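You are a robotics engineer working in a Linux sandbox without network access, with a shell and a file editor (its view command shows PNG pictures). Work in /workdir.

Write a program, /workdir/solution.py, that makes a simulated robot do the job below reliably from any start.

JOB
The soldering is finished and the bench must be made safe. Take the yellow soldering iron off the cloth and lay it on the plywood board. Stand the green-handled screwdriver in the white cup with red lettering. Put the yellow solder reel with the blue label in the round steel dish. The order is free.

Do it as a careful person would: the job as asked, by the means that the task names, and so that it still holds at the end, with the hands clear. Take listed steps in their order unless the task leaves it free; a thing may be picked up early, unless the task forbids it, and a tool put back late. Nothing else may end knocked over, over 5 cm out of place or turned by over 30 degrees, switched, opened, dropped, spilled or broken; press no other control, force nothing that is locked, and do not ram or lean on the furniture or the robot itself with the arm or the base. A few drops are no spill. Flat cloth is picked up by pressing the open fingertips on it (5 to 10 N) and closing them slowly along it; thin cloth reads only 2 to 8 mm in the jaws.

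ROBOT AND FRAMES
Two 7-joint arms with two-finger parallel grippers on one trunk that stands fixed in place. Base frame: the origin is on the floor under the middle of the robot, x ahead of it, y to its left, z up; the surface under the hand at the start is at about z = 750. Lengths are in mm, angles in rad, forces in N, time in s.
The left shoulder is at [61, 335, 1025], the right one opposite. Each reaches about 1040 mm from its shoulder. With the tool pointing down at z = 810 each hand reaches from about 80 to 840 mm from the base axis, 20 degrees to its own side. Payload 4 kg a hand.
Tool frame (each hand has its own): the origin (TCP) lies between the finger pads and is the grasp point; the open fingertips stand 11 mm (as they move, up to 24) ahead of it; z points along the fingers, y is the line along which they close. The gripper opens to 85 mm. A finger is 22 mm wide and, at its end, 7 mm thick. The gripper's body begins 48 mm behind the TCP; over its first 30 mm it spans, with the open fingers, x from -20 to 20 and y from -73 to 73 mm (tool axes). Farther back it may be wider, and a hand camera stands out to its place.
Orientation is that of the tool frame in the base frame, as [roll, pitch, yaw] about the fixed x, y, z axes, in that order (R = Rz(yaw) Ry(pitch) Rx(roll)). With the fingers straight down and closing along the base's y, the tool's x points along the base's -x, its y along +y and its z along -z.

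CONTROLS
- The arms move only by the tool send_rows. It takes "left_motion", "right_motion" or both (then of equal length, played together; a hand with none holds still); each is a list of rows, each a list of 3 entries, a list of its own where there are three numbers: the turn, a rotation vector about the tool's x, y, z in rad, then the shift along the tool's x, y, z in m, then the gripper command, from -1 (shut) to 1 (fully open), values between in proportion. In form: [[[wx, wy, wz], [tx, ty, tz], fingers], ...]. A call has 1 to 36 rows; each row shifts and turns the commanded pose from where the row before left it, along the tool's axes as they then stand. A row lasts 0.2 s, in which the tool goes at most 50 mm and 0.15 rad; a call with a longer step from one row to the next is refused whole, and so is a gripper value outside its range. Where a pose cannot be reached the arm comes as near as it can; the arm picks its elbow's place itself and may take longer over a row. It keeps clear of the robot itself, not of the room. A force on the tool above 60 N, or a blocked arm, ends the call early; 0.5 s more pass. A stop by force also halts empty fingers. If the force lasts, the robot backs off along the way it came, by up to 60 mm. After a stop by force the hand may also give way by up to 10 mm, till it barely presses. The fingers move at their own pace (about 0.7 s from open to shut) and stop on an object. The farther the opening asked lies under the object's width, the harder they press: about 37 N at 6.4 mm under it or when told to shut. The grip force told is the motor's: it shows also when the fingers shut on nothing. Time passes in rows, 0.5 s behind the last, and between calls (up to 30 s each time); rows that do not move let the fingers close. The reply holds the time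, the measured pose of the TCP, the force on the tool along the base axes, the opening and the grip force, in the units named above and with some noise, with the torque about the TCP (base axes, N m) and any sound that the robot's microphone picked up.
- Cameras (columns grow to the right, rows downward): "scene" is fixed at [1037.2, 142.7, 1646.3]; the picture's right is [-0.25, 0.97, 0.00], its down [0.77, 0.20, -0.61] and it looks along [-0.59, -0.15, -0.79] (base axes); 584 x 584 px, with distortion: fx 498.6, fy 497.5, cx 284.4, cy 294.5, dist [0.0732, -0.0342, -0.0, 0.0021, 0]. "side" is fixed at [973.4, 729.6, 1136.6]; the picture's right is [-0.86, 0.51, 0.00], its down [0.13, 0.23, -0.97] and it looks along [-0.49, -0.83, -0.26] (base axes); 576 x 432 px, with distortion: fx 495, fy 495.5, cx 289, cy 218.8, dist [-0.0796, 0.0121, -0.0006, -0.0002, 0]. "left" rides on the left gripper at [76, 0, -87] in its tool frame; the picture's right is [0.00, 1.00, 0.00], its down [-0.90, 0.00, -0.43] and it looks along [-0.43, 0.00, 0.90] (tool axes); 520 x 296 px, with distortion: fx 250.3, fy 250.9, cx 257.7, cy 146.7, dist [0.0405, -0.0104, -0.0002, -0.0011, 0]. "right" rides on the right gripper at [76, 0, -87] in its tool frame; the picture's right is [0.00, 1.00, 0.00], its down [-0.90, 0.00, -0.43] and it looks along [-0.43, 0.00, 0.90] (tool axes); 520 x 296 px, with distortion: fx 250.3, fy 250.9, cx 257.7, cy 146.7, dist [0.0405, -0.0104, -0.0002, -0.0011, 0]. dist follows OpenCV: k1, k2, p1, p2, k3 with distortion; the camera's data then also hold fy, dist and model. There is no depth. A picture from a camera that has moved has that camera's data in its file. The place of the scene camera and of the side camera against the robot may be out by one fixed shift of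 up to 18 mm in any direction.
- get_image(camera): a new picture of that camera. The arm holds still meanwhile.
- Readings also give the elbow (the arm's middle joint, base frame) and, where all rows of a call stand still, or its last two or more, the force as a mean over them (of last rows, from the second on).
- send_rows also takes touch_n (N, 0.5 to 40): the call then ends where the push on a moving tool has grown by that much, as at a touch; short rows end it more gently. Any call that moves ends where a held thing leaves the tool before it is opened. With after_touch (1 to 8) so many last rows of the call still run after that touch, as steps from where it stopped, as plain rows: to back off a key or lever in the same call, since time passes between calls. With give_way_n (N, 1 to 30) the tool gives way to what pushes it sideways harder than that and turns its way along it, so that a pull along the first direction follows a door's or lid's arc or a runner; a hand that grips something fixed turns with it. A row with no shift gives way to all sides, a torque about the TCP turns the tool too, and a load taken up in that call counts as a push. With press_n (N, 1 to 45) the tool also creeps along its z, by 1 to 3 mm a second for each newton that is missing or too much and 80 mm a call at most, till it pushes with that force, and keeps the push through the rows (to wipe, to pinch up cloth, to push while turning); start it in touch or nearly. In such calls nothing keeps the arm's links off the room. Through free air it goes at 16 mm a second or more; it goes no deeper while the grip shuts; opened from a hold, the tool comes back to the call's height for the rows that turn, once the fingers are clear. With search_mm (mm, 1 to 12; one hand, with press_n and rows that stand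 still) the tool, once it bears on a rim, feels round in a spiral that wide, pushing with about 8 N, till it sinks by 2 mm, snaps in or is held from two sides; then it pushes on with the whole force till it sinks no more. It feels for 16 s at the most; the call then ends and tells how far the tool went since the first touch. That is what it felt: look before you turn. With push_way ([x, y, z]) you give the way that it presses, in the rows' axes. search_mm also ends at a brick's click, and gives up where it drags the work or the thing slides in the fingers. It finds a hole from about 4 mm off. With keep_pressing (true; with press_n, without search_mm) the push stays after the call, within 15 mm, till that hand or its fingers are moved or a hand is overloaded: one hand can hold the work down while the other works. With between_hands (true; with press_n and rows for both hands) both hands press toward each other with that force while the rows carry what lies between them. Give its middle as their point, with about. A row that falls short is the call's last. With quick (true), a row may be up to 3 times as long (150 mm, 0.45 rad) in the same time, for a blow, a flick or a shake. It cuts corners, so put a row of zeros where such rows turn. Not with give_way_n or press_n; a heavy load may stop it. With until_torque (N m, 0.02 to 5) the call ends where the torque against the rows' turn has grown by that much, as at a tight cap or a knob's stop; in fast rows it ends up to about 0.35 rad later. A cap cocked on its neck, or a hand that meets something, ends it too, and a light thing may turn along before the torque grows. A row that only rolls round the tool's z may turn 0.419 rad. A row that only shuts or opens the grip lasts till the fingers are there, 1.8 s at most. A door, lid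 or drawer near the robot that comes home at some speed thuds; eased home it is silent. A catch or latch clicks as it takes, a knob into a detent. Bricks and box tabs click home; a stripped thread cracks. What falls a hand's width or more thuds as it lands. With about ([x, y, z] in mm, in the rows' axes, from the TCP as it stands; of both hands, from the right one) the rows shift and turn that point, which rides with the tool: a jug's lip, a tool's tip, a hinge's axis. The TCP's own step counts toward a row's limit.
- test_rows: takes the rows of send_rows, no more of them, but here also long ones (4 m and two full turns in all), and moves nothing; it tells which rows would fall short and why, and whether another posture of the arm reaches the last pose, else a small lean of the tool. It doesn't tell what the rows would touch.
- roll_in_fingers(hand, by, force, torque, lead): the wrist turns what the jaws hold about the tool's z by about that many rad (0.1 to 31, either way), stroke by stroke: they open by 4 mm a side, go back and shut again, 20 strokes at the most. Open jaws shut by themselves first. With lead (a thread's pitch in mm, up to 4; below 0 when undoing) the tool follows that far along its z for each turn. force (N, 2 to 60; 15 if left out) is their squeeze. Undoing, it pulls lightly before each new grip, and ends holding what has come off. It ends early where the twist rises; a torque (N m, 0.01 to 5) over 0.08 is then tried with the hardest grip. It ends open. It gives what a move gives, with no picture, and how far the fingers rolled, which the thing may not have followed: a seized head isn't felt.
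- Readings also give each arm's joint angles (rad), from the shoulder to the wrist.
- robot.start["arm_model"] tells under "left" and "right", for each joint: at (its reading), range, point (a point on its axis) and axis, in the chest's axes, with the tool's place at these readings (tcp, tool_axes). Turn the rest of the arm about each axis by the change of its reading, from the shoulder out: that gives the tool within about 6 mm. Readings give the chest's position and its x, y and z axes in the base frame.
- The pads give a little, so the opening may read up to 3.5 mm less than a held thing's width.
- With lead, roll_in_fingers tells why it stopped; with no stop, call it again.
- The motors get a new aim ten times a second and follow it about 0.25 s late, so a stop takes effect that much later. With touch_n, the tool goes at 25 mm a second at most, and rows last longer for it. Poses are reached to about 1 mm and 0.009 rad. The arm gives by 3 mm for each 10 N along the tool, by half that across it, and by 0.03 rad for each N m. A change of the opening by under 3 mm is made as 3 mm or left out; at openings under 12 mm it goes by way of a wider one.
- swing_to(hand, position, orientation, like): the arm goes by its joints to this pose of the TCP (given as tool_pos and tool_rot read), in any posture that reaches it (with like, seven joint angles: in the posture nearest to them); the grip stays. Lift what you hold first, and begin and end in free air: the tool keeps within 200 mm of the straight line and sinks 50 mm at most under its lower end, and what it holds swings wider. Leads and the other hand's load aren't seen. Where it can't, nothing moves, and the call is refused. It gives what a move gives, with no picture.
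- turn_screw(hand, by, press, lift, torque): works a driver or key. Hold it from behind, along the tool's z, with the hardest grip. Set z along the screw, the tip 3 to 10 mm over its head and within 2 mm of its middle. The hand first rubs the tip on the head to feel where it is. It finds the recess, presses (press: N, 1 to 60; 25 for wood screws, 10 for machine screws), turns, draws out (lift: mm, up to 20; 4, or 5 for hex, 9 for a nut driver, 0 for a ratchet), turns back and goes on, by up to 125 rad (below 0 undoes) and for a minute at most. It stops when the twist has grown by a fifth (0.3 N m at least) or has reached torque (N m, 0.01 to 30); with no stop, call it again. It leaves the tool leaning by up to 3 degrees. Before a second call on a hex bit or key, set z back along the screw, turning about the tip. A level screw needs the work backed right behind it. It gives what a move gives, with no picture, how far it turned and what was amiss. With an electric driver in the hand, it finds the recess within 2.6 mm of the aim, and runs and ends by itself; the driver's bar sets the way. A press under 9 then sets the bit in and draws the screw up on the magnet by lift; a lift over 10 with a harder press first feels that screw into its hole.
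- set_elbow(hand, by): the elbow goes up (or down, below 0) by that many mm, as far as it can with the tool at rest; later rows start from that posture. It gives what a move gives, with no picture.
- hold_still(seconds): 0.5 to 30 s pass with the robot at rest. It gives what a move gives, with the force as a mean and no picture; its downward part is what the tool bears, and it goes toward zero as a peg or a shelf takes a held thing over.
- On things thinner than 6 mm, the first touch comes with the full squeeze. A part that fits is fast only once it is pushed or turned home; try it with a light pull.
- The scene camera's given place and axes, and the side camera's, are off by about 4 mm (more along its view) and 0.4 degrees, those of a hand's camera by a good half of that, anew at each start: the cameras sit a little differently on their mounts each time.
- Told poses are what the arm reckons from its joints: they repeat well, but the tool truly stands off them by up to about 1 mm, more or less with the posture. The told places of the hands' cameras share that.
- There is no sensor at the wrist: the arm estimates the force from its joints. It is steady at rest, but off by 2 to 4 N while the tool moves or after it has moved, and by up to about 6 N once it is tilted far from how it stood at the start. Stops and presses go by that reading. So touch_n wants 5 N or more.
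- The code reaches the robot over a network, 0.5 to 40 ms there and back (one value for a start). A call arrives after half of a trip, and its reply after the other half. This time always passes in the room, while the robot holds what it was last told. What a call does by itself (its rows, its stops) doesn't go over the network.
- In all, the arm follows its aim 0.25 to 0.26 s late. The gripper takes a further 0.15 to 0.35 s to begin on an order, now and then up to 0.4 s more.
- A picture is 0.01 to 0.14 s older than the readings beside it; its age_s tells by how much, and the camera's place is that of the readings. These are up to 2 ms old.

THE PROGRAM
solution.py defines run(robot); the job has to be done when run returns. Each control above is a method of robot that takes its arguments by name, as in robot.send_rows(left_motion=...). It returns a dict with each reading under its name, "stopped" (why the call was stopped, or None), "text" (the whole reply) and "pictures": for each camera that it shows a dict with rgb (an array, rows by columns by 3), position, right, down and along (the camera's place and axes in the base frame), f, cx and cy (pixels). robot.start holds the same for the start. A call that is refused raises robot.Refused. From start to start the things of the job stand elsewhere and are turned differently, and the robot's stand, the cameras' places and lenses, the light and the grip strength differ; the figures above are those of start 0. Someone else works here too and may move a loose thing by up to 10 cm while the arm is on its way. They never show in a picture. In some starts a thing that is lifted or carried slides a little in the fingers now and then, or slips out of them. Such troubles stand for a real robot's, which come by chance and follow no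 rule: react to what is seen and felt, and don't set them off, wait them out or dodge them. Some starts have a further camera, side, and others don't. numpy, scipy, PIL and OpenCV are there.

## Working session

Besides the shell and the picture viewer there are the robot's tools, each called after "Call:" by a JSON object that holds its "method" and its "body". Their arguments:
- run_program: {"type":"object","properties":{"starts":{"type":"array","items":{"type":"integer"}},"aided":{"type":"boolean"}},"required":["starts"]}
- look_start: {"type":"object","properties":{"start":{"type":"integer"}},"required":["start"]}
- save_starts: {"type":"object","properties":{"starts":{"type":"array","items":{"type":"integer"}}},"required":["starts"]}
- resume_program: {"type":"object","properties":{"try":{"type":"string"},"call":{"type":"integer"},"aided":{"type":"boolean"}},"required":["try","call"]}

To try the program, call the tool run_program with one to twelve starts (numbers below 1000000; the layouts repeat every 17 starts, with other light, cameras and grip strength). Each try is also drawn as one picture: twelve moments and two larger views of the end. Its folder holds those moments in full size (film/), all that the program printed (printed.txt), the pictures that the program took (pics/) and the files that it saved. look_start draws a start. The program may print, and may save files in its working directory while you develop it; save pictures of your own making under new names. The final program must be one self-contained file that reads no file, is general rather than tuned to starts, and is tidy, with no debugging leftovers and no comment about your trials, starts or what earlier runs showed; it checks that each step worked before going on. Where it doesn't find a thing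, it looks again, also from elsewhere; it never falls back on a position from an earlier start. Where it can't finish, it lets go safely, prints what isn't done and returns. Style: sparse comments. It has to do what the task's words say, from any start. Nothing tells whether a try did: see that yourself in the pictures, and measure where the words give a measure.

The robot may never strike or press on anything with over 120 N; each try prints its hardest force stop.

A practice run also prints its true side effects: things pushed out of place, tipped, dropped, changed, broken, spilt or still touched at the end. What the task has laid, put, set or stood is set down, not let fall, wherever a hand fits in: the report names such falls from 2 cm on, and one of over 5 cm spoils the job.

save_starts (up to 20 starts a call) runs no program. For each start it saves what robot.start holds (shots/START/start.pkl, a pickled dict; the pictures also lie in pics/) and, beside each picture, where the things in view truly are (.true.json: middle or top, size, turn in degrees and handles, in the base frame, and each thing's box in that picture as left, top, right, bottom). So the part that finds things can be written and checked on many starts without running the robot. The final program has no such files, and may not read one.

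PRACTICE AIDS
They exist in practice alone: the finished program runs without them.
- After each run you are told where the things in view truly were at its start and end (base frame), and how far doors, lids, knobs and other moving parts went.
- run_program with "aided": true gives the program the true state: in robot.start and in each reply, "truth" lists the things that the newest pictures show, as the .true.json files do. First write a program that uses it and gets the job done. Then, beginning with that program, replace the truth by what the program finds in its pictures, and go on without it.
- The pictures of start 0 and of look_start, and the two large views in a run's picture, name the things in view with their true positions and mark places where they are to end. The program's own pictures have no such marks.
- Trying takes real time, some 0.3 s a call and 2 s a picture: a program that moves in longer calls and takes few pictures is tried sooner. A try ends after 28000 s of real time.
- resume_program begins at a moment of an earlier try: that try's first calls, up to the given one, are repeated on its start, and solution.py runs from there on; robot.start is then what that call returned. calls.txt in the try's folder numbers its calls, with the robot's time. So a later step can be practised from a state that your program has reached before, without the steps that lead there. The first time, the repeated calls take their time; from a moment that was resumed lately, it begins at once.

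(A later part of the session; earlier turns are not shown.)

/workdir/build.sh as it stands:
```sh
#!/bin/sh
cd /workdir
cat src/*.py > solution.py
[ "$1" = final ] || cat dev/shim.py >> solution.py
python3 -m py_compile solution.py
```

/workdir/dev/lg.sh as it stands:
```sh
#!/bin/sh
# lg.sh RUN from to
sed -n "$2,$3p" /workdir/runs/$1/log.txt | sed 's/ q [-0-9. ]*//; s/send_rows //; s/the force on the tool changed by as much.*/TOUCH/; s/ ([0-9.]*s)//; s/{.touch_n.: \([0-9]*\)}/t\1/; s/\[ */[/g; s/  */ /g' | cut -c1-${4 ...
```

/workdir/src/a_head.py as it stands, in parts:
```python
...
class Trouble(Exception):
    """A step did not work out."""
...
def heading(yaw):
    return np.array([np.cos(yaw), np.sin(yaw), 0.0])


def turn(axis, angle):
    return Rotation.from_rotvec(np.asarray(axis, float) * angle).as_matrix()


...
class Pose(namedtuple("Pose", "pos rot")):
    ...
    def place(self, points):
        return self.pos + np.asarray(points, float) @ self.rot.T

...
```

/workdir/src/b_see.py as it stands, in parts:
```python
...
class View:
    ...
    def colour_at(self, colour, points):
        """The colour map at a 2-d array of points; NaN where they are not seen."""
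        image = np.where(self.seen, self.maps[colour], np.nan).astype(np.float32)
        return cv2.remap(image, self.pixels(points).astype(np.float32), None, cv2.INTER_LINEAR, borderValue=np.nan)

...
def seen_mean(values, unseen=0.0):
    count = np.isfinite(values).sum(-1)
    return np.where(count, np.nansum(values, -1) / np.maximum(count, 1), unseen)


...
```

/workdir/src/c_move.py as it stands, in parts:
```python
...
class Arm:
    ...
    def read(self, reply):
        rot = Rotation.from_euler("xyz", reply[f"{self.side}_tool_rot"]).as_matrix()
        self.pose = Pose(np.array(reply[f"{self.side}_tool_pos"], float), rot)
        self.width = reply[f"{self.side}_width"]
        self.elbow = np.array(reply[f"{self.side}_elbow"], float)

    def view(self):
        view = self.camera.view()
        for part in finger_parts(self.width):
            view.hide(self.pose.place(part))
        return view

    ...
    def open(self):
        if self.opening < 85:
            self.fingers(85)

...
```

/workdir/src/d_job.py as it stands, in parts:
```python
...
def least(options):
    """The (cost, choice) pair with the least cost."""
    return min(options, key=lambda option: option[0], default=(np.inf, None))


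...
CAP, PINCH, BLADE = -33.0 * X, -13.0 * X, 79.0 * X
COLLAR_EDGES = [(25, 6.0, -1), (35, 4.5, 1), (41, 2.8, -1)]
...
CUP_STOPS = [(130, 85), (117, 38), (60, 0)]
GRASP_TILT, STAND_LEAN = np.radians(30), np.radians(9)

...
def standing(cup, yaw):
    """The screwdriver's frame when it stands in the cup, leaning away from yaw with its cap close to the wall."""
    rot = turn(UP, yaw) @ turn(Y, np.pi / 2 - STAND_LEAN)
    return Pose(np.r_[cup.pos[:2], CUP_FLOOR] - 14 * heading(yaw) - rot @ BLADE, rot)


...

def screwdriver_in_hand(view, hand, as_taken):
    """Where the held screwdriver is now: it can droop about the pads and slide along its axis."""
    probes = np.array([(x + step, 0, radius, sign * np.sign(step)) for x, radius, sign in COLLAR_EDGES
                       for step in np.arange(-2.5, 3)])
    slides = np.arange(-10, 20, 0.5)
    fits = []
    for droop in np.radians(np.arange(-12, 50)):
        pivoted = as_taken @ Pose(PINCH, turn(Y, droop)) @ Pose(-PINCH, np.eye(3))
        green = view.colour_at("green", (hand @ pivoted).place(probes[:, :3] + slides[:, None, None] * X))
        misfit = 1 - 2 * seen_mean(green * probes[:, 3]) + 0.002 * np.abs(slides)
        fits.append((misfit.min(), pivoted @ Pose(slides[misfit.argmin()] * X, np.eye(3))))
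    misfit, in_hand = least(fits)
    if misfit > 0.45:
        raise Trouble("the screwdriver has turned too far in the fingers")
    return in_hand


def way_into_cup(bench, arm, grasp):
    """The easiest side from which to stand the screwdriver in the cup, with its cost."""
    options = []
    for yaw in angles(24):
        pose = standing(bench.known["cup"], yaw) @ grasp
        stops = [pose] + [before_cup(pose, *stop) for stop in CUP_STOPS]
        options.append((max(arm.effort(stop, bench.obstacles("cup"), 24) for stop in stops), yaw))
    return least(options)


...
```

View /workdir/runs/024_start56/film.png

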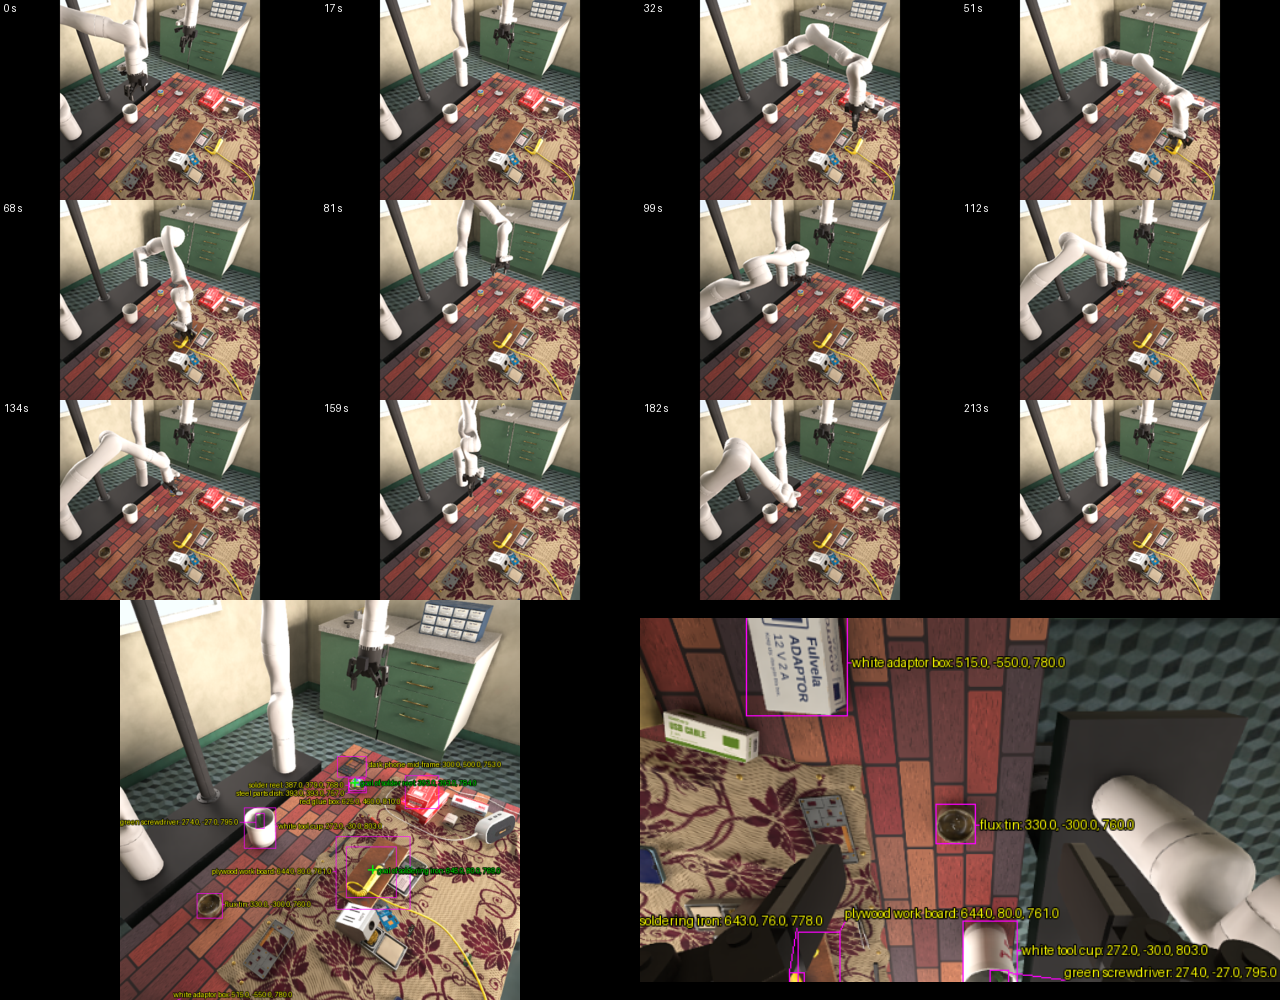

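```bash
cd /workdir && for r in runs/014_* runs/019_* runs/024_*; do echo $r; grep -E "inhand" $r/log.txt | tail -3 | cut -c1-100; grep -E "TRUE.*screwdriver" $r/log.txt | tail -2 | cut -c1-120;  grep -E "see [0-9]+ cup" $r/log.txt | tail -2 | cut -c1-80; grep -o "cup\[[-0-9, ]*\]" $r/log.txt | tail -1; done 2>/dev/null | sed 's/  */ /g'
```

```text
runs/014_start12
 493.1 inhand 260 droop 2 [25.6 0.1 39. ] [26.2 0.6 39.1]
 494.8 inhand 262 droop 0 [25.9 0.1 37.7] [27. 0.2 39. ]
 498.7 inhand 264 droop 3 [25.3 0.1 39.6] [26.8 0.6 38.9]
 498.7 #264 TRUE screwdriver[296, -86, 866]@-50t85
 507.7 #269 TRUE screwdriver[294, -85, 808]@-47t82
 498.7 see 264 cup [ 310.6 -100.9]@0 s0.78 g-0.5 (0.0s)
 507.7 see 269 cup [ 311.4 -101.7]@0 s0.68 g-0.0 (0.1s)
cup[310, -101, 803]
runs/014_start13
 213.8 inhand 107 droop 1 [25.7 -0. 37.8] [25.3 0.9 39. ]
 215.4 inhand 109 droop 0 [26. -0. 37.3] [25.6 0.4 38.5]
 219.1 inhand 111 droop 1 [25.7 -0. 37.8] [25.5 0.9 38.8]
 219.1 #111 TRUE screwdriver[242, -10, 867]@-37t80
 228.3 #116 TRUE screwdriver[238, -7, 808]@-40t75
 219.1 see 111 cup [261.8 -20.4]@0 s0.88 g-0.5 (0.0s)
 228.3 see 116 cup [262.4 -20.3]@0 s0.60 g-0.1 (0.1s)
cup[259, -21, 803]
runs/014_start14
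 152.7 inhand 78 droop 4 [25.4 -0.1 40.3] [27.6 -0.7 37.9]
 154.4 inhand 80 droop 6 [24.7 -0.1 41.4] [28.2 -0.3 38.4]
 157.8 inhand 82 droop 7 [25.1 -0.1 42.5] [28.8 -0.7 38.2]
 157.8 #82 TRUE screwdriver[248, -119, 868]@-31t75
 167.4 #87 TRUE screwdriver[265, -121, 795]@-30t48
 157.8 see 82 cup [ 261.7 -125.8]@0 s0.68 g1.1 (0.0s)
 167.4 see 87 cup [ 259.8 -124.2]@-0 s0.59 g0.4 (0.1s)
cup[263, -123, 803]
runs/014_start15
 381.8 inhand 201 droop 2 [23.4 -0. 37. ] [25.3 0.4 40. ]
 383.6 inhand 203 droop 1 [23.7 -0. 36.6] [25.2 0.1 39.7]
 387.0 inhand 205 droop 4 [22.8 -0. 38. ] [25.9 1. 39.8]
 387.0 #205 TRUE screwdriver[414, -299, 864]@55t80
 395.6 #210 TRUE screwdriver[412, -300, 808]@56t76 cup[426, -279, 803]@139t0
 387.0 see 205 cup [ 422.9 -281.1]@0 s0.86 g2.2 (0.0s)
 395.6 see 210 cup [ 421.1 -279.6]@0 s0.80 g1.2 (0.1s)
cup[426, -279, 803]
runs/014_start16
 205.9 inhand 102 droop 1 [27.2 0.1 38.7] [27.2 1.5 38.3]
 207.5 inhand 104 droop 0 [27.4 0.1 39.5] [26.9 1.4 38.1]
 210.9 inhand 106 droop 2 [26.7 0.1 40.6] [26.8 1.6 38. ]
 210.9 #106 TRUE screwdriver[413, -106, 868]@113t81
 220.9 #111 TRUE screwdriver[402, -89, 794]@120t49
 210.9 see 106 cup [400.1 -86.9]@0 s0.95 g-1.1 (0.0s)
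 220.9 see 111 cup [400. -87.8]@0 s0.89 g-0.3 (0.1s)
cup[403, -89, 803]
runs/014_start5
 182.1 inhand 83 droop 1 [25.4 -0. 36.5] [25.4 -0.9 38.8]
 183.7 inhand 85 droop 0 [25.1 -0. 37.1] [25.9 -0.3 38.3]
 187.1 inhand 87 droop 1 [25.2 -0. 37.8] [25.4 -0.9 38.6]
 187.1 #87 TRUE screwdriver[252, -18, 866]@-24t80
 196.2 #92 TRUE screwdriver[249, -18, 808]@-25t76
 187.1 see 87 cup [272.2 -31.9]@0 s0.65 g-0.5 (0.0s)
 196.2 see 92 cup [270.9 -30.6]@0 s0.50 g0.1 (0.1s)
cup[272, -30, 803]
runs/014_start7
 391.0 inhand 212 droop 4 [27.8 -0. 35.3] [28.1 1.5 37.6]
 392.9 inhand 214 droop 5 [28.1 -0. 34.7] [28.4 0.7 36.6]
 396.2 inhand 216 droop 1 [27. -0. 36.9] [28.2 1.1 36.5]
 396.2 #216 TRUE screwdriver[375, -129, 867]@37t82
 405.7 #221 TRUE screwdriver[374, -130, 808]@40t75
 396.2 see 216 cup [ 390.4 -113.3]@0 s0.75 g0.8 (0.0s)
 405.7 see 221 cup [ 391.1 -112.4]@0 s0.67 g0.5 (0.1s)
cup[391, -113, 803]
runs/014_start8
 164.9 inhand 79 droop 4 [27.4 0. 35.4] [26.4 1.6 39.1]
 166.6 inhand 81 droop 1 [27. 0. 37.3] [27.3 1.6 38.5]
 170.1 inhand 83 droop 3 [27.2 0. 36. ] [26.6 1.8 39.1]
 170.1 #83 TRUE screwdriver[338, -134, 867]@103t82
 179.0 #88 TRUE screwdriver[340, -141, 809]@98t80
 170.1 see 83 cup [ 325.8 -114.8]@0 s0.93 g1.2 (0.0s)
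 179.0 see 88 cup [ 328.3 -119.7]@0 s0.72 g1.4 (0.1s)
cup[329, -115, 803]
runs/019_start41
 215.6 inhand 110 droop 6 [26.3 0.1 32.9] [25.3 1.3 38.4]
 216.8 inhand 112 droop 4 [26.3 0.1 34.2] [24.9 1.1 38.8]
 220.4 inhand 114 droop 1 [25.4 0.1 35.9] [25.3 1. 38.4]
 220.4 #114 TRUE screwdriver[375, -129, 867]@0t87
 229.1 #119 TRUE screwdriver[369, -133, 809]@19t81
 229.1 see 119 cup [ 389.9 -114.1]@0 s0.35 g2.1 (0.1s)
 233.9 see 122 cup [ 392.5 -110.2]@0 s0.85 g2.0 (0.0s)
cup[391, -113, 803]
runs/019_start46
 349.3 inhand 186 droop 0 [25. 0.1 38.4] [29.9 -0.5 40.4]
 351.1 inhand 188 droop 1 [24.7 0.1 38.9] [30.4 0.2 40.4]
 354.6 inhand 190 droop 6 [23.4 0.1 41.7] [30.1 -0.6 40. ]
 354.6 #190 TRUE screwdriver[284, -118, 863]@39t96
 363.5 #195 TRUE screwdriver[285, -118, 808]@33t101 cup[307, -105, 803]@-116t0
 354.6 see 190 cup [ 302.5 -108.5]@0 s0.67 g2.7 (0.0s)
 363.5 see 195 cup [ 297.1 -114.2]@0 s0.68 g1.6 (0.1s)
cup[307, -105, 803]
runs/019_start47
 266.7 inhand 138 droop 4 [26.3 -0.1 40.7] [26.1 -1.7 39. ]
 268.0 inhand 140 droop 3 [26.6 -0.1 40.2] [25.7 -1.9 39.3]
 271.5 inhand 142 droop 7 [25.5 -0.1 42.6] [26.4 -2.3 39.5]
 271.5 #142 TRUE screwdriver[291, -58, 869]@-31t80
 281.9 #147 TRUE screwdriver[291, -61, 807]@-33t70 cup[304, -74, 803]@-118t0
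 271.5 see 142 cup [306.7 -76.5]@0 s0.89 g-1.9 (0.1s)
 281.9 see 147 cup [307.6 -77.5]@0 s1.00 g-1.1 (0.0s)
cup[304, -74, 803]
runs/024_start56
 193.0 inhand 96 droop 7 [24.8 -0. 41.8] [26. 0.3 38.1]
 194.2 inhand 98 droop 6 [24.7 -0. 41. ] [25.6 0.3 38.4]
 197.8 inhand 100 droop 9 [24. -0. 42.9] [26.1 0.3 38.1]
 197.8 #100 TRUE screwdriver[258, -18, 869]@-30t77
 207.6 #105 TRUE screwdriver[274, -27, 795]@-31t47
 197.8 see 100 cup [276.2 -29.1]@0 s0.86 g-1.1 (0.0s)
 207.6 see 105 cup [276.6 -29.3]@0 s0.80 g-0.9 (0.1s)
cup[272, -30, 803]
```

```bash
cd /workdir && cp -r src dev/src_ctx5 && python3 - <<'E'
p='src/d_job.py'; s=open(p).read()
old=s[s.index('def screwdriver_in_hand'):s.index('def way_into_cup')]
new='''def screwdriver_in_hand(view, hand, as_taken):
    """Where the held screwdriver is now: it can droop about the pads and slide along its axis."""
    def drooped(angle):
        return as_taken @ Pose(PINCH, turn(Y, angle)) @ Pose(-PINCH, np.eye(3))

    probes = np.array([(x + step, 0, radius, sign * np.sign(step)) for x, radius, sign in COLLAR_EDGES
                       for step in np.arange(-2.5, 3)])
    slides = np.arange(-10, 20, 0.5)
    fits = []
    for droop in np.radians(np.arange(-12, 50)):
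        green = view.colour_at("green", (hand @ drooped(droop)).place(probes[:, :3] + slides[:, None, None] * X))
        misfit = 1 - 2 * seen_mean(green * probes[:, 3]) + 0.002 * np.abs(slides)
        fits.append((misfit.min(), (droop, slides[misfit.argmin()])))
    misfit, (droop, slide) = least(fits)
    if misfit > 0.45:
        raise Trouble("the screwdriver has turned too far in the fingers")
    # The first few degrees lie within the error of the camera's mount.
    return drooped(droop - droop.clip(-0.07, 0.07)) @ Pose(slide * X, np.eye(3))


'''
s=s.replace(old,new)
s=s.replace('GRASP_TILT, STAND_LEAN = np.radians(30), np.radians(9)','GRASP_TILT, STAND_LEAN = np.radians(30), np.radians(7)')
s=s.replace('- 14 * heading(yaw) - rot @ BLADE','- 17.5 * heading(yaw) - rot @ BLADE')
open(p,'w').write(s)
E
./build.sh; rm -f log.txt
```

```text
(no output)
```

Call:
{"method": "run_program", "body": {"starts": [56,14,16,47,41,46], "aided": true}}

```text
start 56: the program ran to its end; ended at 293 s after 164 calls; force stops 0; side effects: none; picture: runs/025_start56/film.png
truly, at the start (base frame, mm): soldering iron middle [804.0, 165.0, 762.0], turned 90.0 degrees; plywood work board middle [644.0, 80.0, 761.0], turned 90.0 degrees; green screwdriver middle [344.0, 174.0, 756.0], turned 106.0 degrees; white tool cup middle [272.0, -30.0, 803.0], turned 117.0 degrees; solder reel middle [283.0, 293.0, 763.0], turned 34.0 degrees; steel parts dish middle [394.0, 393.0, 757.0], turned -32.0 degrees; steel tweezers middle [514.0, -60.0, 754.0], turned 93.0 degrees; tweezers leg middle [520.0, -70.0, 754.0], turned to -0.0 degrees (shut 0.0, open 5.0); black board brush middle [505.0, 115.0, 758.0], turned 87.0 degrees; dark phone mid-frame middle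 [300.0, 500.0, 753.0], turned 90.0 degrees; flux tin middle [330.0, -300.0, 760.0], turned 90.0 degrees; red glue box middle [625.0, 460.0, 810.0], turned 95.0 degrees; pale phone mid-frame middle [540.0, -280.0, 753.0], turned 95.0 degrees; red screwdriver middle [525.0, 275.0, 756.0], turned 160.0 degrees; red tool kit box middle [640.0, 452.0, 771.0], turned 84.0 degrees; iron stand middle [733.0, -103.0, 792.0], turned 90.0 degrees
truly, at the end (base frame, mm): soldering iron middle [642.0, 76.0, 778.0], turned 91.0 degrees; plywood work board middle [644.0, 80.0, 761.0], turned 90.0 degrees; green screwdriver middle [225.0, 45.0, 756.0], turned 179.0 degrees; white tool cup middle [272.0, -30.0, 803.0], turned 117.0 degrees; solder reel middle [394.0, 380.0, 768.0], turned -10.0 degrees; steel parts dish middle [397.0, 395.0, 757.0], turned -32.0 degrees; dark phone mid-frame middle [300.0, 500.0, 753.0], turned 90.0 degrees; white adaptor box middle [515.0, -550.0, 780.0], turned 86.0 degrees; flux tin middle [330.0, -300.0, 760.0], turned 90.0 degrees; red glue box middle [625.0, 460.0, 810.0], turned 95.0 degrees
truly, parts that move: tweezers leg turns from 0 (shut) to 5 (open) degrees: -0 at the start, -0 to -0 on the way, -0 at the end
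put_reel: the reel has moved
put_reel: it slipped out of the fingers
put_reel: it slipped out of the fingers
stand_screwdriver: the screwdriver has turned too far in the fingers
stand_screwdriver: no arm has a clear way to it
stand_screwdriver: no arm has a clear way to it
stand_screwdriver: no arm has a clear way to it
stand_screwdriver: no arm has a clear way to it
stand_screwdriver: no arm has a clear way to it
stand_screwdriver: no arm has a clear way to it
stand_screwdriver: no arm has a clear way to it
stand_screwdriver: no arm has a clear way to it
stand_screwdriver: no arm has a clear way to it
Not done: stand the screwdriver in the cup

start 14: the program ran to its end; ended at 421 s after 223 calls; force stops 0; side effects: none; picture: runs/025_start14/film.png
truly, at the start (base frame, mm): soldering iron middle [804.0, 115.0, 762.0], turned 90.0 degrees; plywood work board middle [644.0, 30.0, 761.0], turned 90.0 degrees; green screwdriver middle [442.0, -189.0, 756.0], turned -83.0 degrees; white tool cup middle [263.0, -123.0, 803.0], turned 94.0 degrees; solder reel middle [279.0, 174.0, 763.0], turned 160.0 degrees; steel parts dish middle [413.0, 225.0, 757.0], turned -103.0 degrees; red screwdriver middle [525.0, 225.0, 756.0], turned 160.0 degrees; red glue box middle [625.0, 410.0, 810.0], turned 95.0 degrees; black board brush middle [505.0, 65.0, 758.0], turned 87.0 degrees; red tool kit box middle [640.0, 402.0, 771.0], turned 84.0 degrees; small green sensor board middle [722.0, 111.0, 757.0], turned 100.0 degrees; white usb cable middle [674.0, 440.0, 754.0]; dark phone mid-frame middle [300.0, 450.0, 753.0], turned 90.0 degrees; opened white phone middle [728.0, 84.0, 753.0], turned 86.0 degrees; white charger middle [754.0, 388.0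, 762.0], turned 180.0 degrees; phone battery middle [726.0, 56.0, 754.0], turned 87.0 degrees
truly, at the end (base frame, mm): soldering iron middle [642.0, 19.0, 778.0], turned 90.0 degrees; plywood work board middle [644.0, 30.0, 761.0], turned 90.0 degrees; green screwdriver middle [258.0, -120.0, 795.0], turned -175.0 degrees; white tool cup middle [259.0, -128.0, 803.0], turned 96.0 degrees; solder reel middle [420.0, 238.0, 768.0], turned 159.0 degrees; steel parts dish middle [414.0, 224.0, 757.0], turned -103.0 degrees; dark phone mid-frame middle [300.0, 450.0, 753.0], turned 90.0 degrees; flux tin middle [330.0, -350.0, 760.0], turned 90.0 degrees; white adaptor box middle [515.0, -600.0, 780.0], turned 86.0 degrees; red glue box middle [625.0, 410.0, 810.0], turned 95.0 degrees; pale phone mid-frame middle [540.0, -330.0, 753.0], turned 95.0 degrees
truly, parts that move: tweezers leg turns from 0 (shut) to 5 (open) degrees: -0 at the start, -0 to -0 on the way, -0 at the end
put_reel: the load came down on something
stand_screwdriver: it slipped out of the fingers
stand_screwdriver: it slipped out of the fingers
stand_screwdriver: the cup is no longer in sight
stand_screwdriver: it slipped out of the fingers
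All three things are in their places.

start 16: the program ran to its end; ended at 631 s after 327 calls; force stops 0; side effects: none; picture: runs/025_start16/film.png
truly, at the start (base frame, mm): soldering iron middle [804.0, 115.0, 762.0], turned 90.0 degrees; plywood work board middle [644.0, 30.0, 761.0], turned 90.0 degrees; green screwdriver middle [266.0, 25.0, 756.0], turned -37.0 degrees; white tool cup middle [403.0, -89.0, 803.0], turned -35.0 degrees; solder reel middle [362.0, 309.0, 763.0], turned 133.0 degrees; steel parts dish middle [398.0, 182.0, 757.0], turned 5.0 degrees; steel tweezers middle [514.0, -110.0, 754.0], turned 93.0 degrees; red screwdriver middle [525.0, 225.0, 756.0], turned 160.0 degrees; tweezers leg middle [520.0, -120.0, 754.0], turned to -0.0 degrees (shut 0.0, open 5.0); black board brush middle [505.0, 65.0, 758.0], turned 87.0 degrees; red glue box middle [625.0, 410.0, 810.0], turned 95.0 degrees
truly, at the end (base frame, mm): soldering iron middle [640.0, 30.0, 777.0], turned 90.0 degrees; plywood work board middle [644.0, 30.0, 761.0], turned 90.0 degrees; green screwdriver middle [417.0, -115.0, 809.0], turned 124.0 degrees; white tool cup middle [403.0, -89.0, 803.0], turned -35.0 degrees; solder reel middle [410.0, 193.0, 768.0], turned 132.0 degrees; steel parts dish middle [398.0, 183.0, 757.0], turned 5.0 degrees; dark phone mid-frame middle [300.0, 450.0, 753.0], turned 90.0 degrees; flux tin middle [330.0, -350.0, 760.0], turned 90.0 degrees; white adaptor box middle [515.0, -600.0, 780.0], turned 86.0 degrees; red glue box middle [625.0, 410.0, 810.0], turned 95.0 degrees; pale phone mid-frame middle [540.0, -330.0, 753.0], turned 95.0 degrees
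truly, parts that move: tweezers leg turns from 0 (shut) to 5 (open) degrees: -0 at the start, -0 to -0 on the way, -0 at the end
lay_iron: the iron is no longer in sight
lay_iron: the iron is no longer in sight
lay_iron: the iron is no longer in sight
lay_iron: the iron is no longer in sight
lay_iron: the iron is no longer in sight
lay_iron: the iron is no longer in sight
lay_iron: the iron is no longer in sight
lay_iron: the iron is no longer in sight
put_reel: the fingers do not hold just the reel
Not done: lay the soldering iron on the plywood board

start 47: the program ran to its end; ended at 219 s after 124 calls; force stops 0; side effects: none; picture: runs/025_start47/film.png
truly, at the start (base frame, mm): soldering iron middle [804.0, 165.0, 762.0], turned 90.0 degrees; plywood work board middle [644.0, 80.0, 761.0], turned 90.0 degrees; green screwdriver middle [255.0, 131.0, 756.0], turned 124.0 degrees; white tool cup middle [259.0, -21.0, 803.0], turned -117.0 degrees; solder reel middle [448.0, 517.0, 763.0], turned 168.0 degrees; steel parts dish middle [291.0, 307.0, 757.0], turned -24.0 degrees; red glue box middle [625.0, 460.0, 810.0], turned 95.0 degrees; dark phone mid-frame middle [300.0, 500.0, 753.0], turned 90.0 degrees; red tool kit box middle [640.0, 452.0, 771.0], turned 84.0 degrees; red screwdriver middle [525.0, 275.0, 756.0], turned 160.0 degrees; white usb cable middle [674.0, 490.0, 754.0]; steel tweezers middle [514.0, -60.0, 754.0], turned 93.0 degrees; tweezers leg middle [520.0, -70.0, 754.0], turned to -0.0 degrees (shut 0.0, open 5.0); black board brush middle [505.0, 115.0, 758.0], turned 87.0 degrees
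truly, at the end (base frame, mm): soldering iron middle [642.0, 72.0, 778.0], turned 91.0 degrees; plywood work board middle [644.0, 80.0, 761.0], turned 90.0 degrees; green screwdriver middle [309.0, -31.0, 756.0], turned 82.0 degrees; white tool cup middle [259.0, -21.0, 803.0], turned -117.0 degrees; solder reel middle [292.0, 323.0, 768.0], turned 168.0 degrees; steel parts dish middle [289.0, 308.0, 757.0], turned -24.0 degrees; dark phone mid-frame middle [300.0, 500.0, 753.0], turned 90.0 degrees; white adaptor box middle [515.0, -550.0, 780.0], turned 86.0 degrees; flux tin middle [330.0, -300.0, 760.0], turned 90.0 degrees; red glue box middle [625.0, 460.0, 810.0], turned 95.0 degrees
truly, parts that move: tweezers leg turns from 0 (shut) to 5 (open) degrees: -0 at the start, -0 to -0 on the way, -0 at the end; near board screw turns from 0 (shut) to 360 (open) degrees: 0 at the start, 0 to 0 on the way, 0 at the end
stand_screwdriver: the screwdriver is not between the fingers
stand_screwdriver: no arm has a clear way to it
stand_screwdriver: no arm has a clear way to it
stand_screwdriver: no arm has a clear way to it
stand_screwdriver: no arm has a clear way to it
stand_screwdriver: no arm has a clear way to it
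stand_screwdriver: no arm has a clear way to it
stand_screwdriver: no arm has a clear way to it
stand_screwdriver: no arm has a clear way to it
stand_screwdriver: no arm has a clear way to it
Not done: stand the screwdriver in the cup

start 41: the program ran to its end; ended at 271 s after 126 calls; force stops 0; side effects: none; picture: runs/025_start41/film.png
truly, at the start (base frame, mm): soldering iron middle [804.0, 115.0, 762.0], turned 90.0 degrees; plywood work board middle [644.0, 30.0, 761.0], turned 90.0 degrees; green screwdriver middle [283.0, -216.0, 756.0], turned -150.0 degrees; white tool cup middle [391.0, -113.0, 803.0], turned 90.0 degrees; solder reel middle [372.0, 243.0, 763.0], turned -126.0 degrees; steel parts dish middle [355.0, 141.0, 757.0], turned -172.0 degrees; steel tweezers middle [514.0, -110.0, 754.0], turned 93.0 degrees; tweezers leg middle [520.0, -120.0, 754.0], turned to -0.0 degrees (shut 0.0, open 5.0); flux tin middle [330.0, -350.0, 760.0], turned 90.0 degrees; pale phone mid-frame middle [540.0, -330.0, 753.0], turned 95.0 degrees; black board brush middle [505.0, 65.0, 758.0], turned 87.0 degrees; red screwdriver middle [525.0, 225.0, 756.0], turned 160.0 degrees; iron stand middle [733.0, -153.0, 792.0], turned 90.0 degrees; brass wool middle [739.0, -153.0, 764.0], turned 90.0 degrees; red glue box middle [625.0, 410.0, 810.0], turned 95.0 degrees; blue main board middle [735.0, -70.0, 751.0], turned 62.0 degrees
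truly, at the end (base frame, mm): soldering iron middle [645.0, 26.0, 778.0], turned 90.0 degrees; plywood work board middle [644.0, 30.0, 761.0], turned 90.0 degrees; green screwdriver middle [407.0, -136.0, 809.0], turned 108.0 degrees; white tool cup middle [394.0, -110.0, 803.0], turned 91.0 degrees; solder reel middle [342.0, 149.0, 768.0], turned -127.0 degrees; steel parts dish middle [354.0, 140.0, 757.0], turned -172.0 degrees; dark phone mid-frame middle [300.0, 450.0, 753.0], turned 90.0 degrees; flux tin middle [330.0, -350.0, 760.0], turned 90.0 degrees; white adaptor box middle [515.0, -600.0, 780.0], turned 86.0 degrees; red glue box middle [625.0, 410.0, 810.0], turned 95.0 degrees; pale phone mid-frame middle [540.0, -330.0, 753.0], turned 95.0 degrees
truly, parts that move: tweezers leg turns from 0 (shut) to 5 (open) degrees: -0 at the start, -0 to -0 on the way, -0 at the end; red main switch turns from -12 (shut) to 12 (open) degrees: 12 at the start, 12 to 12 on the way, 12 at the end
stand_screwdriver: the screwdriver has moved
All three things are in their places.

start 46: the program ran to its end; ended at 295 s after 146 calls; force stops 0; side effects: none; picture: runs/025_start46/film.png
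truly, at the start (base frame, mm): soldering iron middle [804.0, 165.0, 762.0], turned 90.0 degrees; plywood work board middle [644.0, 80.0, 761.0], turned 90.0 degrees; green screwdriver middle [456.0, -134.0, 756.0], turned 70.0 degrees; white tool cup middle [310.0, -101.0, 803.0], turned -117.0 degrees; solder reel middle [249.0, 176.0, 763.0], turned 138.0 degrees; steel parts dish middle [429.0, 361.0, 757.0], turned 131.0 degrees; steel tweezers middle [514.0, -60.0, 754.0], turned 93.0 degrees; tweezers leg middle [520.0, -70.0, 754.0], turned to -0.0 degrees (shut 0.0, open 5.0); pale phone mid-frame middle [540.0, -280.0, 753.0], turned 95.0 degrees; flux tin middle [330.0, -300.0, 760.0], turned 90.0 degrees; black board brush middle [505.0, 115.0, 758.0], turned 87.0 degrees; iron stand middle [733.0, -103.0, 792.0], turned 90.0 degrees; brass wool middle [739.0, -103.0, 764.0], turned 90.0 degrees
truly, at the end (base frame, mm): soldering iron middle [642.0, 67.0, 778.0], turned 89.0 degrees; plywood work board middle [644.0, 80.0, 761.0], turned 90.0 degrees; green screwdriver middle [287.0, -118.0, 808.0], turned 32.0 degrees; white tool cup middle [306.0, -106.0, 803.0], turned -117.0 degrees; solder reel middle [446.0, 360.0, 768.0], turned 73.0 degrees; steel parts dish middle [432.0, 364.0, 757.0], turned 130.0 degrees; dark phone mid-frame middle [300.0, 500.0, 753.0], turned 90.0 degrees; white adaptor box middle [515.0, -550.0, 780.0], turned 86.0 degrees; flux tin middle [330.0, -300.0, 760.0], turned 90.0 degrees; red glue box middle [625.0, 460.0, 810.0], turned 95.0 degrees
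truly, parts that move: tweezers leg turns from 0 (shut) to 5 (open) degrees: -0 at the start, -0 to -0 on the way, -0 at the end
put_reel: the reel has moved
All three things are in their places.
```

```bash
cd /workdir && N=$(grep -n "== stand_screwdriver" runs/025_start56/log.txt | head -1 | cut -d: -f1); dev/lg.sh 025_start56 $N $((N+48)) 150; echo; echo ======47; N=$(grep -n "== stand_screwdriver" runs/025_start47/log.txt | head -1 | cut -d: -f1); dev/lg.sh 025_start47 $N $((N+45)) 150
```

```text
 198.2 == stand_screwdriver
 201.9 #103 left 14 [251.5 -38.3 1023.3] F [1.1 -0.6 -0.1] w 85.2
 201.9 see 104 cup [270.9 -25.9]@0 s0.98 g1.2
 201.9 see fixed screwdriver [353.6 158.4]@107 s0.81 g-1.5 [733. 169.8]@46 s0.36 g-0.7 [948.3 1.3]@97 s0.18 g-0.8
 201.9 see 4 screwdriver [348. 144.2]@108 s0.90 g-0.4 [718.9 159. ]@62 s0.36 g0.2 [192.2 98.2]@106 s0.28 g1.2
 201.9 see 5 screwdriver [650.7 -434.4]@161 s0.25 g-0.6 [715.6 -454.6]@-17 s0.11 g-2.9
 206.0 #105 left 8 [327.8 132.4 924.4] F [1.2 -0.8 0.1] w 85.2
 206.0 see 106 screwdriver [349.7 154.4]@106 s1.00 g-0.1
 207.1 #107 left 2 [327.5 131.9 965.7] F [2. -0.5 0.5] w 85.2
 210.0 #108 swing_to left 0 [329.9 480.3 1110.1] F [1.7 -0.6 0. ] w 85.2
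 217.6 #109 right 35 [370. 82.6 871.4] F [-0.8 -1.5 4.8] w 50.4
 218.7 #110 right 1 [370. 82.6 871.4] F [-1.2 -1.1 4.5] w 36.4
 218.7 see 111 screwdriver [347.8 152.6]@106 s0.98 g-0.5
 222.1 #112 right 13 t8 [359.4 111.5 815.6] F [-0.5 -2.1 3.4] w 36.4
 222.1 see 113 screwdriver [348.3 152.1]@106 s1.00 g-0.3
 223.4 #114 right 3 t8 [358.3 118.1 804.7] F [-0.5 -2.9 2.2] w 36.4
 227.5 #115 right 20 t6 [354.1 134.5 775.4] F [-1.7 -3.2 3.7] w 36.4stopped in row 18 (right hand): TOUCH
 228.9 #117 right 1 [353.9 134.8 776.6] F [-3.6 -1.8 6.3] w 14.4
 230.4 #118 right 5 [354.2 134.4 810.2] F [-0.6 0.8 3.1] w 14.4
 238.2 #119 right 36 [335.8 -63.8 981.9] F [-0.8 -2.5 5.3] w 14.0
 238.2 #120 TRUE screwdriver[327, -58, 938]@-25t83
 238.2 PRINT stand_screwdriver: the screwdriver has turned too far in the fingers
 238.2 == back_off
 243.8 #121 right 28 [351.1 109.2 873.8] F [-2.2 0.4 1.3] w 0.0stopped in row 24 (right hand): the held thing left the tool; the commanded pose is now
 244.9 #122 right 1 [351.1 109.1 873.7] F [-3.2 0. 1.6] w 10.0
 247.0 #123 right 8 [374. 61.8 960. ] F [-1.8 -2.8 1.9] w 10.0
 247.0 == -> back_off 
 247.0 == -> stand_screwdriver 
 247.0 == screwdriver_is_in_cup
 247.0 == -> screwdriver_is_in_cup False
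 247.0 == stand_screwdriver
 248.8 #124 right 1 [373.1 61.4 959.2] F [-3.3 0.2 2. ] w 85.2
 250.7 #125 right 7 [271.5 -49.8 1022.9] F [0.5 0.8 3.2] w 84.8
 250.7 #126 TRUE screwdriver[225, 45, 756]@179t130
 250.7 see 126 cup [270. -27.5]@0 s0.99 g0.8
 253.0 #127 right 7 [344.7 102.9 923.7] F [-0.8 0.1 1.1] w 85.2
 253.0 see 128 screwdriver [246.1 47. ]@179 s0.98 g-0.6
 255.0 #129 right 6 [246.1 22.4 924.8] F [0.8 -1.1 3.1] w 84.8
 255.0 see 130 screwdriver [246.8 46.6]@178 s0.99 g-0.6
 255.0 PRINT stand_screwdriver: no arm has a clear way to it
 255.0 == back_off
 255.0 == -> back_off 
 255.0 == -> stand_screwdriver 
 255.0 == stand_screwdriver
 256.9 #131 right 6 [269.3 -51.3 1023. ] F [-0.1 -0.3 1.7] w 84.8
 256.9 see 132 cup [269.8 -27.6]@0 s0.96 g0.8
 258.9 #133 right 6 [246.6 21.7 923.9] F [0.2 -0.3 1.7] w 84.8
 258.9 see 134 screwdriver [247.1 46.4]@179 s0.99 g-0.6
 258.9 PRINT stand_screwdriver: no arm has a clear way to it

======47
 130.7 == stand_screwdriver
 133.8 #64 left 11 [258.5 1.6 1024.3] F [0.8 0.2 0. ] w 85.1
 133.8 see 65 cup [256.3 -19.4]@0 s0.95 g0.1
 133.8 see fixed screwdriver [271.5 122.8]@122 s0.92 g0.1 [711.4 164.2]@-148 s0.38 g-0.5
 133.8 see 4 screwdriver [273.8 113.8]@122 s0.90 g-0.3 [710.7 158. ]@42 s0.53 g1.4 [201.5 103.9]@-80 s0.21 g2.3
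 133.8 see 5 screwdriver [633.8 -433.7]@166 s0.26 g-0.3 [713.7 -435.2]@162 s0.17 g-4.0
 137.2 #66 left 7 [271.8 147.2 924.4] F [0.9 -1.1 -0.2] w 85.1
 137.2 see 67 screwdriver [265.2 113.6]@124 s0.98 g-0.6
 138.6 #68 left 2 [271.3 146.1 965.2] F [0.9 -2.3 -0.5] w 85.1
 144.8 #69 swing_to left 0 [330. 480.3 1109.9] F [0. -0.3 -0.8] w 85.1
 152.5 #70 right 32 [265.5 113.8 884.7] F [1.5 0.1 -0.5] w 85.1
 155.0 #71 right 1 [265. 113.6 884.8] F [1.2 0.3 -0.2] w 36.5
 155.0 see 72 screwdriver [269.4 111.4]@125 s0.97 g-0.5
 158.5 #73 right 14 t8 [269. 111.9 819.1] F [1.8 1. 0.1] w 36.5
 158.5 see 74 screwdriver [269.3 111.5]@125 s1.00 g-0.4
 159.8 #75 right 3 t8 [270.2 111.9 806.7] F [1.3 -0.2 1. ] w 36.5
 164.1 #76 right 21 t6 [269.8 111.2 773. ] F [1.3 0.9 1.9] w 36.5stopped in row 19 (right hand): TOUCH
 164.1 #77 TRUE screwdriver[309, -31, 756]@82t126
 164.1 PRINT stand_screwdriver: the screwdriver is not between the fingers
 164.1 == back_off
 166.3 #78 right 8 [269.4 111.3 873.5] F [1.5 0.4 -0.5] w 36.5
 166.3 == -> back_off 
 166.3 == -> stand_screwdriver 
 166.3 == stand_screwdriver
 168.1 #79 right 1 [269.3 111.4 873.2] F [1.5 0.3 -0.6] w 85.1
 170.2 #80 right 8 [267.8 -39.8 1022.7] F [1.2 1.2 0.1] w 85.1
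 170.2 see 81 cup [259.8 -19.5]@-0 s0.98 g0.4
 172.5 #82 right 7 [281.6 91. 924.9] F [2.1 1.6 0.2] w 85.1
 172.5 see 83 screwdriver
 173.6 #84 right 2 [282.2 90.7 964.9] F [1.3 0.9 -0.8] w 85.1
 179.3 #85 swing_to right 0 [329.6 -480.5 1109.9] F [1.9 1.5 0.3] w 85.1
 179.3 see fixed screwdriver [307.8 -44.1]@80 s0.92 g0.2 [732.3 176.7]@30 s0.39 g-0.1
 179.3 see 87 screwdriver [720. 153.5]@78 s0.54 g1.8 [312.9 -53.9]@89 s0.48 g-1.9 [202.5 92.8]@-100 s0.30 g1.6
 179.3 see 88 screwdriver [310.1 -54.6]@78 s0.84 g-0.0 [663.1 -442.2]@-17 s0.26 g-0.2
 185.1 #89 right 15 [287. -31. 925.8] F [3.3 -0.4 -1.4] w 85.1
 185.1 see 90 screwdriver [307.5 -55.7]@80 s0.99 g-0.4
 185.1 PRINT stand_screwdriver: no arm has a clear way to it
 185.1 == back_off
 185.1 == -> back_off 
 185.1 == -> stand_screwdriver 
 185.1 == stand_screwdriver
 187.0 #91 right 5 [239.1 -8.1 1022.8] F [1.5 -0.2 -0.3] w 85.1
 187.0 see 92 cup [261.1 -22.5]@0 s0.99 g0.3
 188.9 #93 right 5 [287.6 -43.6 925.2] F [1.4 0.9 -0.1] w 85.1
 188.9 see 94 screwdriver [307.5 -55.7]@79 s0.98 g-0.4
 188.9 PRINT stand_screwdriver: no arm has a clear way to it
```

```bash
cd /workdir && dev/lg.sh 025_start16 1 95 150
```

```text
 0.0 == survey
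 11.2 #1 swing_to left 0 [329.6 479.5 1109.8] F [2.1 0.6 -2.4] w 85.1
 21.9 #2 swing_to right 0 [329.4 -480.3 1110.1] F [-0.8 -0.2 -0.9] w 85.1
 21.9 #3 TRUE iron[804, 115, 762]@90t1 board[644, 30, 761]@90t7 screwdriver[266, 25, 756]@-37t2 cup[403, -89, 803]@-35t0 reel[362, 309, 763]@133t0 dis
 21.9 == -> survey 
 21.9 == locate cup
 21.9 see fixed cup [419.3 -82.1]@0 s0.98 g-1.6 [775.9 418.1]@0 s0.48 g-0.4 [842. -127.]@0 s0.35 g-2.1
 21.9 see 4 cup [664.2 441.1]@0 s0.25 g0.0 [712.1 385. ]@0 s0.22 g0.2 [613.4 524.1]@0 s0.19 g1.1
 21.9 see 5 cup [406.3 -85.4]@-0 s0.74 g0.1 [658.6 -497.6]@0 s0.35 g-0.1 [598.2 -543.1]@-0 s0.30 g-0.0
 27.9 #6 left 17 [400.1 -93. 1021.7] F [0.6 1.7 -0.9] w 85.1
 27.9 see 7 cup [402.8 -89.4]@-0 s0.99 g0.5
 27.9 == -> locate 
 27.9 == lay_iron
 27.9 see fixed board [657. 40.4]@90 s0.97 g-3.7 [657.9 -26.7]@90 s0.65 g-4.1 [656.7 101.3]@91 s0.62 g-4.2
 27.9 see 4 board [362.9 42.7]@90 s0.42 g-3.8 [363.7 145.9]@90 s0.40 g-3.7 [403.5 489.8]@178 s0.36 g-2.1
 27.9 see 5 board [416.3 -246.8]@89 s0.55 g-3.5 [416.4 -177.7]@91 s0.50 g-2.7 [420.8 -328.6]@90 s0.42 g0.3
 37.1 #8 left 9 [594.5 66.3 1012.7] F [0.1 1.9 -1.7] w 85.1
 38.8 #9 set_elbow left 0 {'by': 29.18617926508091} [594.3 65.9 1013.2] F [1.9 2.2 -2.8] w 85.1
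 38.8 see 10 board [644.1 29.8]@90 s0.90 g0.2
 38.8 see fixed iron [832.6 81.4]@90 s0.73 g0.1 [831.1 18. ]@-93 s0.28 g0.1 [388.9 316.8]@-84 s0.24 g-1.2
 38.8 see 4 iron
 38.8 see 5 iron [449.4 -64.7]@74 s0.22 g-1.4 [375.9 -55.2]@87 s0.20 g1.8 [893.6 -154.1]@49 s0.20 g0.1
 50.3 #11 left 8 [770.6 87.1 919.5] F [-0.4 1. -2. ] w 85.1
 50.3 see 12 iron [816.5 76.6]@90 s0.39 g-4.1
 53.1 #13 left 8 [771. 40.8 918.2] F [3. 1.3 -3.5] w 85.1
 53.1 see 14 iron [819.7 76.5]@90 s0.83 g-0.4
 57.1 #15 left 14 [780.7 74.2 883.9] F [-0.5 2.8 -1.5] w 85.1
 59.0 #16 left 1 [780.6 74.3 884.1] F [-0.5 2.7 -1.6] w 42.3
 59.0 see 17 iron [816.6 83.2]@91 s0.66 g-2.5
 62.9 #18 left 14 t8 [796.8 78.9 821. ] F [1.7 1. 0.4] w 42.3
 62.9 see 19 iron [817. 86.9]@91 s0.77 g-2.6
 64.6 #20 left 3 t8 [801.7 84.2 809.7] F [-1.2 1. 0.3] w 42.3
 68.1 #21 left 27 t6 [808.9 84.1 788.3] F [-1.4 1.6 0. ] w 42.3stopped in row 15 (left hand): TOUCH
 70.3 #23 left 8 {'press_n': 10} [814.1 83.5 783.6] F [-2.1 2.4 9.4] w 42.8
 71.5 #24 left 1 [815.2 83.5 779.3] F [1.4 1.9 4.5] w 26.9
 73.6 #25 left 8 {'press_n': 10} [816.3 83.5 778.5] F [-3. 3.5 9.3] w 27.2
 74.7 #26 left 1 [815.9 83.1 778.7] F [-4.2 3. 8.9] w 21.6
 76.2 #27 left 5 [811.5 84.7 792.6] F [2.6 1.1 -3.9] w 21.6
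 77.7 #28 left 5 [796.5 84.4 837.3] F [1.2 1.1 -2.6] w 21.6
 80.0 #29 left 9 [657.3 77.8 838.6] F [2.4 1.6 -2.3] w 21.6
 82.3 #30 left 7 [657.2 -13.8 836.5] F [0.1 0.5 -2.8] w 21.6
 86.7 #31 left 32 t6 [657.5 -12.8 795.9] F [-0.5 -0.2 -0.2] w 21.6stopped in row 20 (left hand): TOUCH
 88.1 #32 left 1 [657.3 -12.8 795.7] F [-0.2 -0.4 -1.1] w 31.9
 90.2 #33 left 8 [624.5 -11.9 890.1] F [1.7 1.5 -3.3] w 31.9
 90.2 == -> lay_iron 
 90.2 == iron_is_on_board
 91.9 #34 left 1 [624.8 -12.1 890.6] F [1.4 1.2 -2.9] w 85.1
 95.7 #35 left 16 [638.3 31.4 1021.1] F [0.6 0.3 -1.9] w 85.1
 95.7 #36 TRUE iron[643, 18, 778]@90t7
 95.7 see 36 board [642.2 31.7]@90 s0.88 g-1.1
 95.7 see 36 iron [653. -43.7]@-88 s0.45 g-4.4
 95.7 == -> iron_is_on_board False
 95.7 == lay_iron
 97.7 #37 left 3 [638.4 31.4 1022. ] F [0.8 0.6 -1.8] w 85.1
 97.7 see 38 board [642. 32.1]@90 s0.87 g-1.0
 99.9 #39 left 5 [639.8 -1.5 948. ] F [1.3 1.8 -1.5] w 85.1
 99.9 see 40 iron [653. -45.4]@-89 s0.42 g-4.3
 101.1 #41 left 1 [640.2 -1. 964.3] F [0.7 0.4 -1.5] w 85.1
 104.7 #42 swing_to left 0 [329. 479.8 1110.2] F [0.5 0.8 -2.8] w 85.1
 104.7 see fixed iron [663.8 -14.4]@90 s0.75 g0.8 [658.6 -82.7]@-14 s0.29 g-1.6 [389.6 316.8]@-84 s0.25 g-0.4
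 104.7 see 44 iron
 104.7 see 45 iron [463.3 -14.6]@75 s0.18 g-0.9 [390.5 79.4]@65 s0.18 g-1.6 [373.2 -47.5]@88 s0.17 g-1.2
 115.6 #46 left 18 [640.4 -13.6 927.4] F [1.2 2.1 -1.4] w 85.1
 115.6 see 47 iron [658. -23.3]@90 s0.91 g0.0
 117.4 #48 left 2 [640.7 -14.3 966.3] F [0.3 2. -2.7] w 85.1
 121.3 #49 swing_to left 0 [329. 480.3 1109.7] F [2.7 0. -1.4] w 85.1
 125.4 #50 right 17 [658.9 -26.5 907.6] F [-1. -0.3 -0.8] w 85.1
 126.7 #51 right 1 [658.7 -26.4 907.4] F [-1. -0.4 -1.1] w 42.3
 126.7 see 52 iron [660.4 -20.7]@90 s0.92 g-0.1
 130.8 #53 right 14 t8 [660.4 -23.8 842.6] F [-2.1 1.4 0.2] w 42.3
 130.8 see 54 iron [661. -18.2]@90 s0.89 g-0.1
 132.8 #55 right 3 t8 [660.5 -20.8 828.6] F [-0.6 -0.1 1.3] w 42.3
 138.3 #56 right 27 t6 [661.9 -21. 790.6] F [-2. 0.7 3.3] w 42.3stopped in row 25 (right hand): TOUCH
 138.3 #57 TRUE iron[645, 18, 779]@91t2 board[645, 30, 763]@90t0
 140.5 #58 right 8 {'press_n': 10} [661.8 -21. 790.6] F [-3.4 -1. 9.4] w 42.3
 142.8 #59 right 1 [663.1 -20.4 792.2] F [-1.6 -0.4 10.5] w 26.9
 144.9 #60 right 8 {'press_n': 10} [662.9 -20.4 792.2] F [-0.8 -0.6 9.7] w 26.3
 146.2 #61 right 1 [662.9 -19.9 792.6] F [-2.5 0.1 8.5] w 21.3
 147.7 #62 right 5 [661.3 -21. 809.2] F [-2. 1.1 -0.4] w 21.3
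 148.9 #63 right 3 [660.9 -20.9 835.1] F [-0.5 1.2 -0.5] w 21.3
 150.0 #64 right 3 [660. -20.6 834.4] F [0.4 0.5 0.4] w 21.3
 151.1 #65 right 3 [660. -8.9 834. ] F [-0.1 -0.8 -0.1] w 21.3
 156.0 #66 right 32 t6 [660.7 -8.7 792.5] F [-1.6 1.6 0.7] w 21.3stopped in row 22 (right hand): TOUCH
 157.1 #67 right 1 [660.6 -8.6 792.8] F [-2.2 1.4 0.2] w 31.1
 159.2 #68 right 8 [658.8 -9. 891.8] F [0.3 0.8 -0.2] w 31.6
 159.2 == -> lay_iron 
 159.2 == iron_is_on_board
 160.4 #69 right 3 [659. -9. 965.2] F [0. -0.2 1.1] w 31.1
 164.3 #70 swing_to right 0 [329.4 -480.5 1109.9] F [-0.1 -0.3 0.7] w 31.6
 168.1 #71 left 16 [636.8 30.6 1020.4] F [2.1 1.3 -1.6] w 85.1
 168.1 #72 TRUE iron[640, 30, 777]@90t7 board[644, 30, 761]@90t7
 168.1 see 72 board [642.3 29.8]@90 s0.86 g-0.7
 168.1 see 72 iron [651.5 -32.5]@-88 s0.42 g-3.9
 168.1 == -> iron_is_on_board False
 168.1 == lay_iron
```

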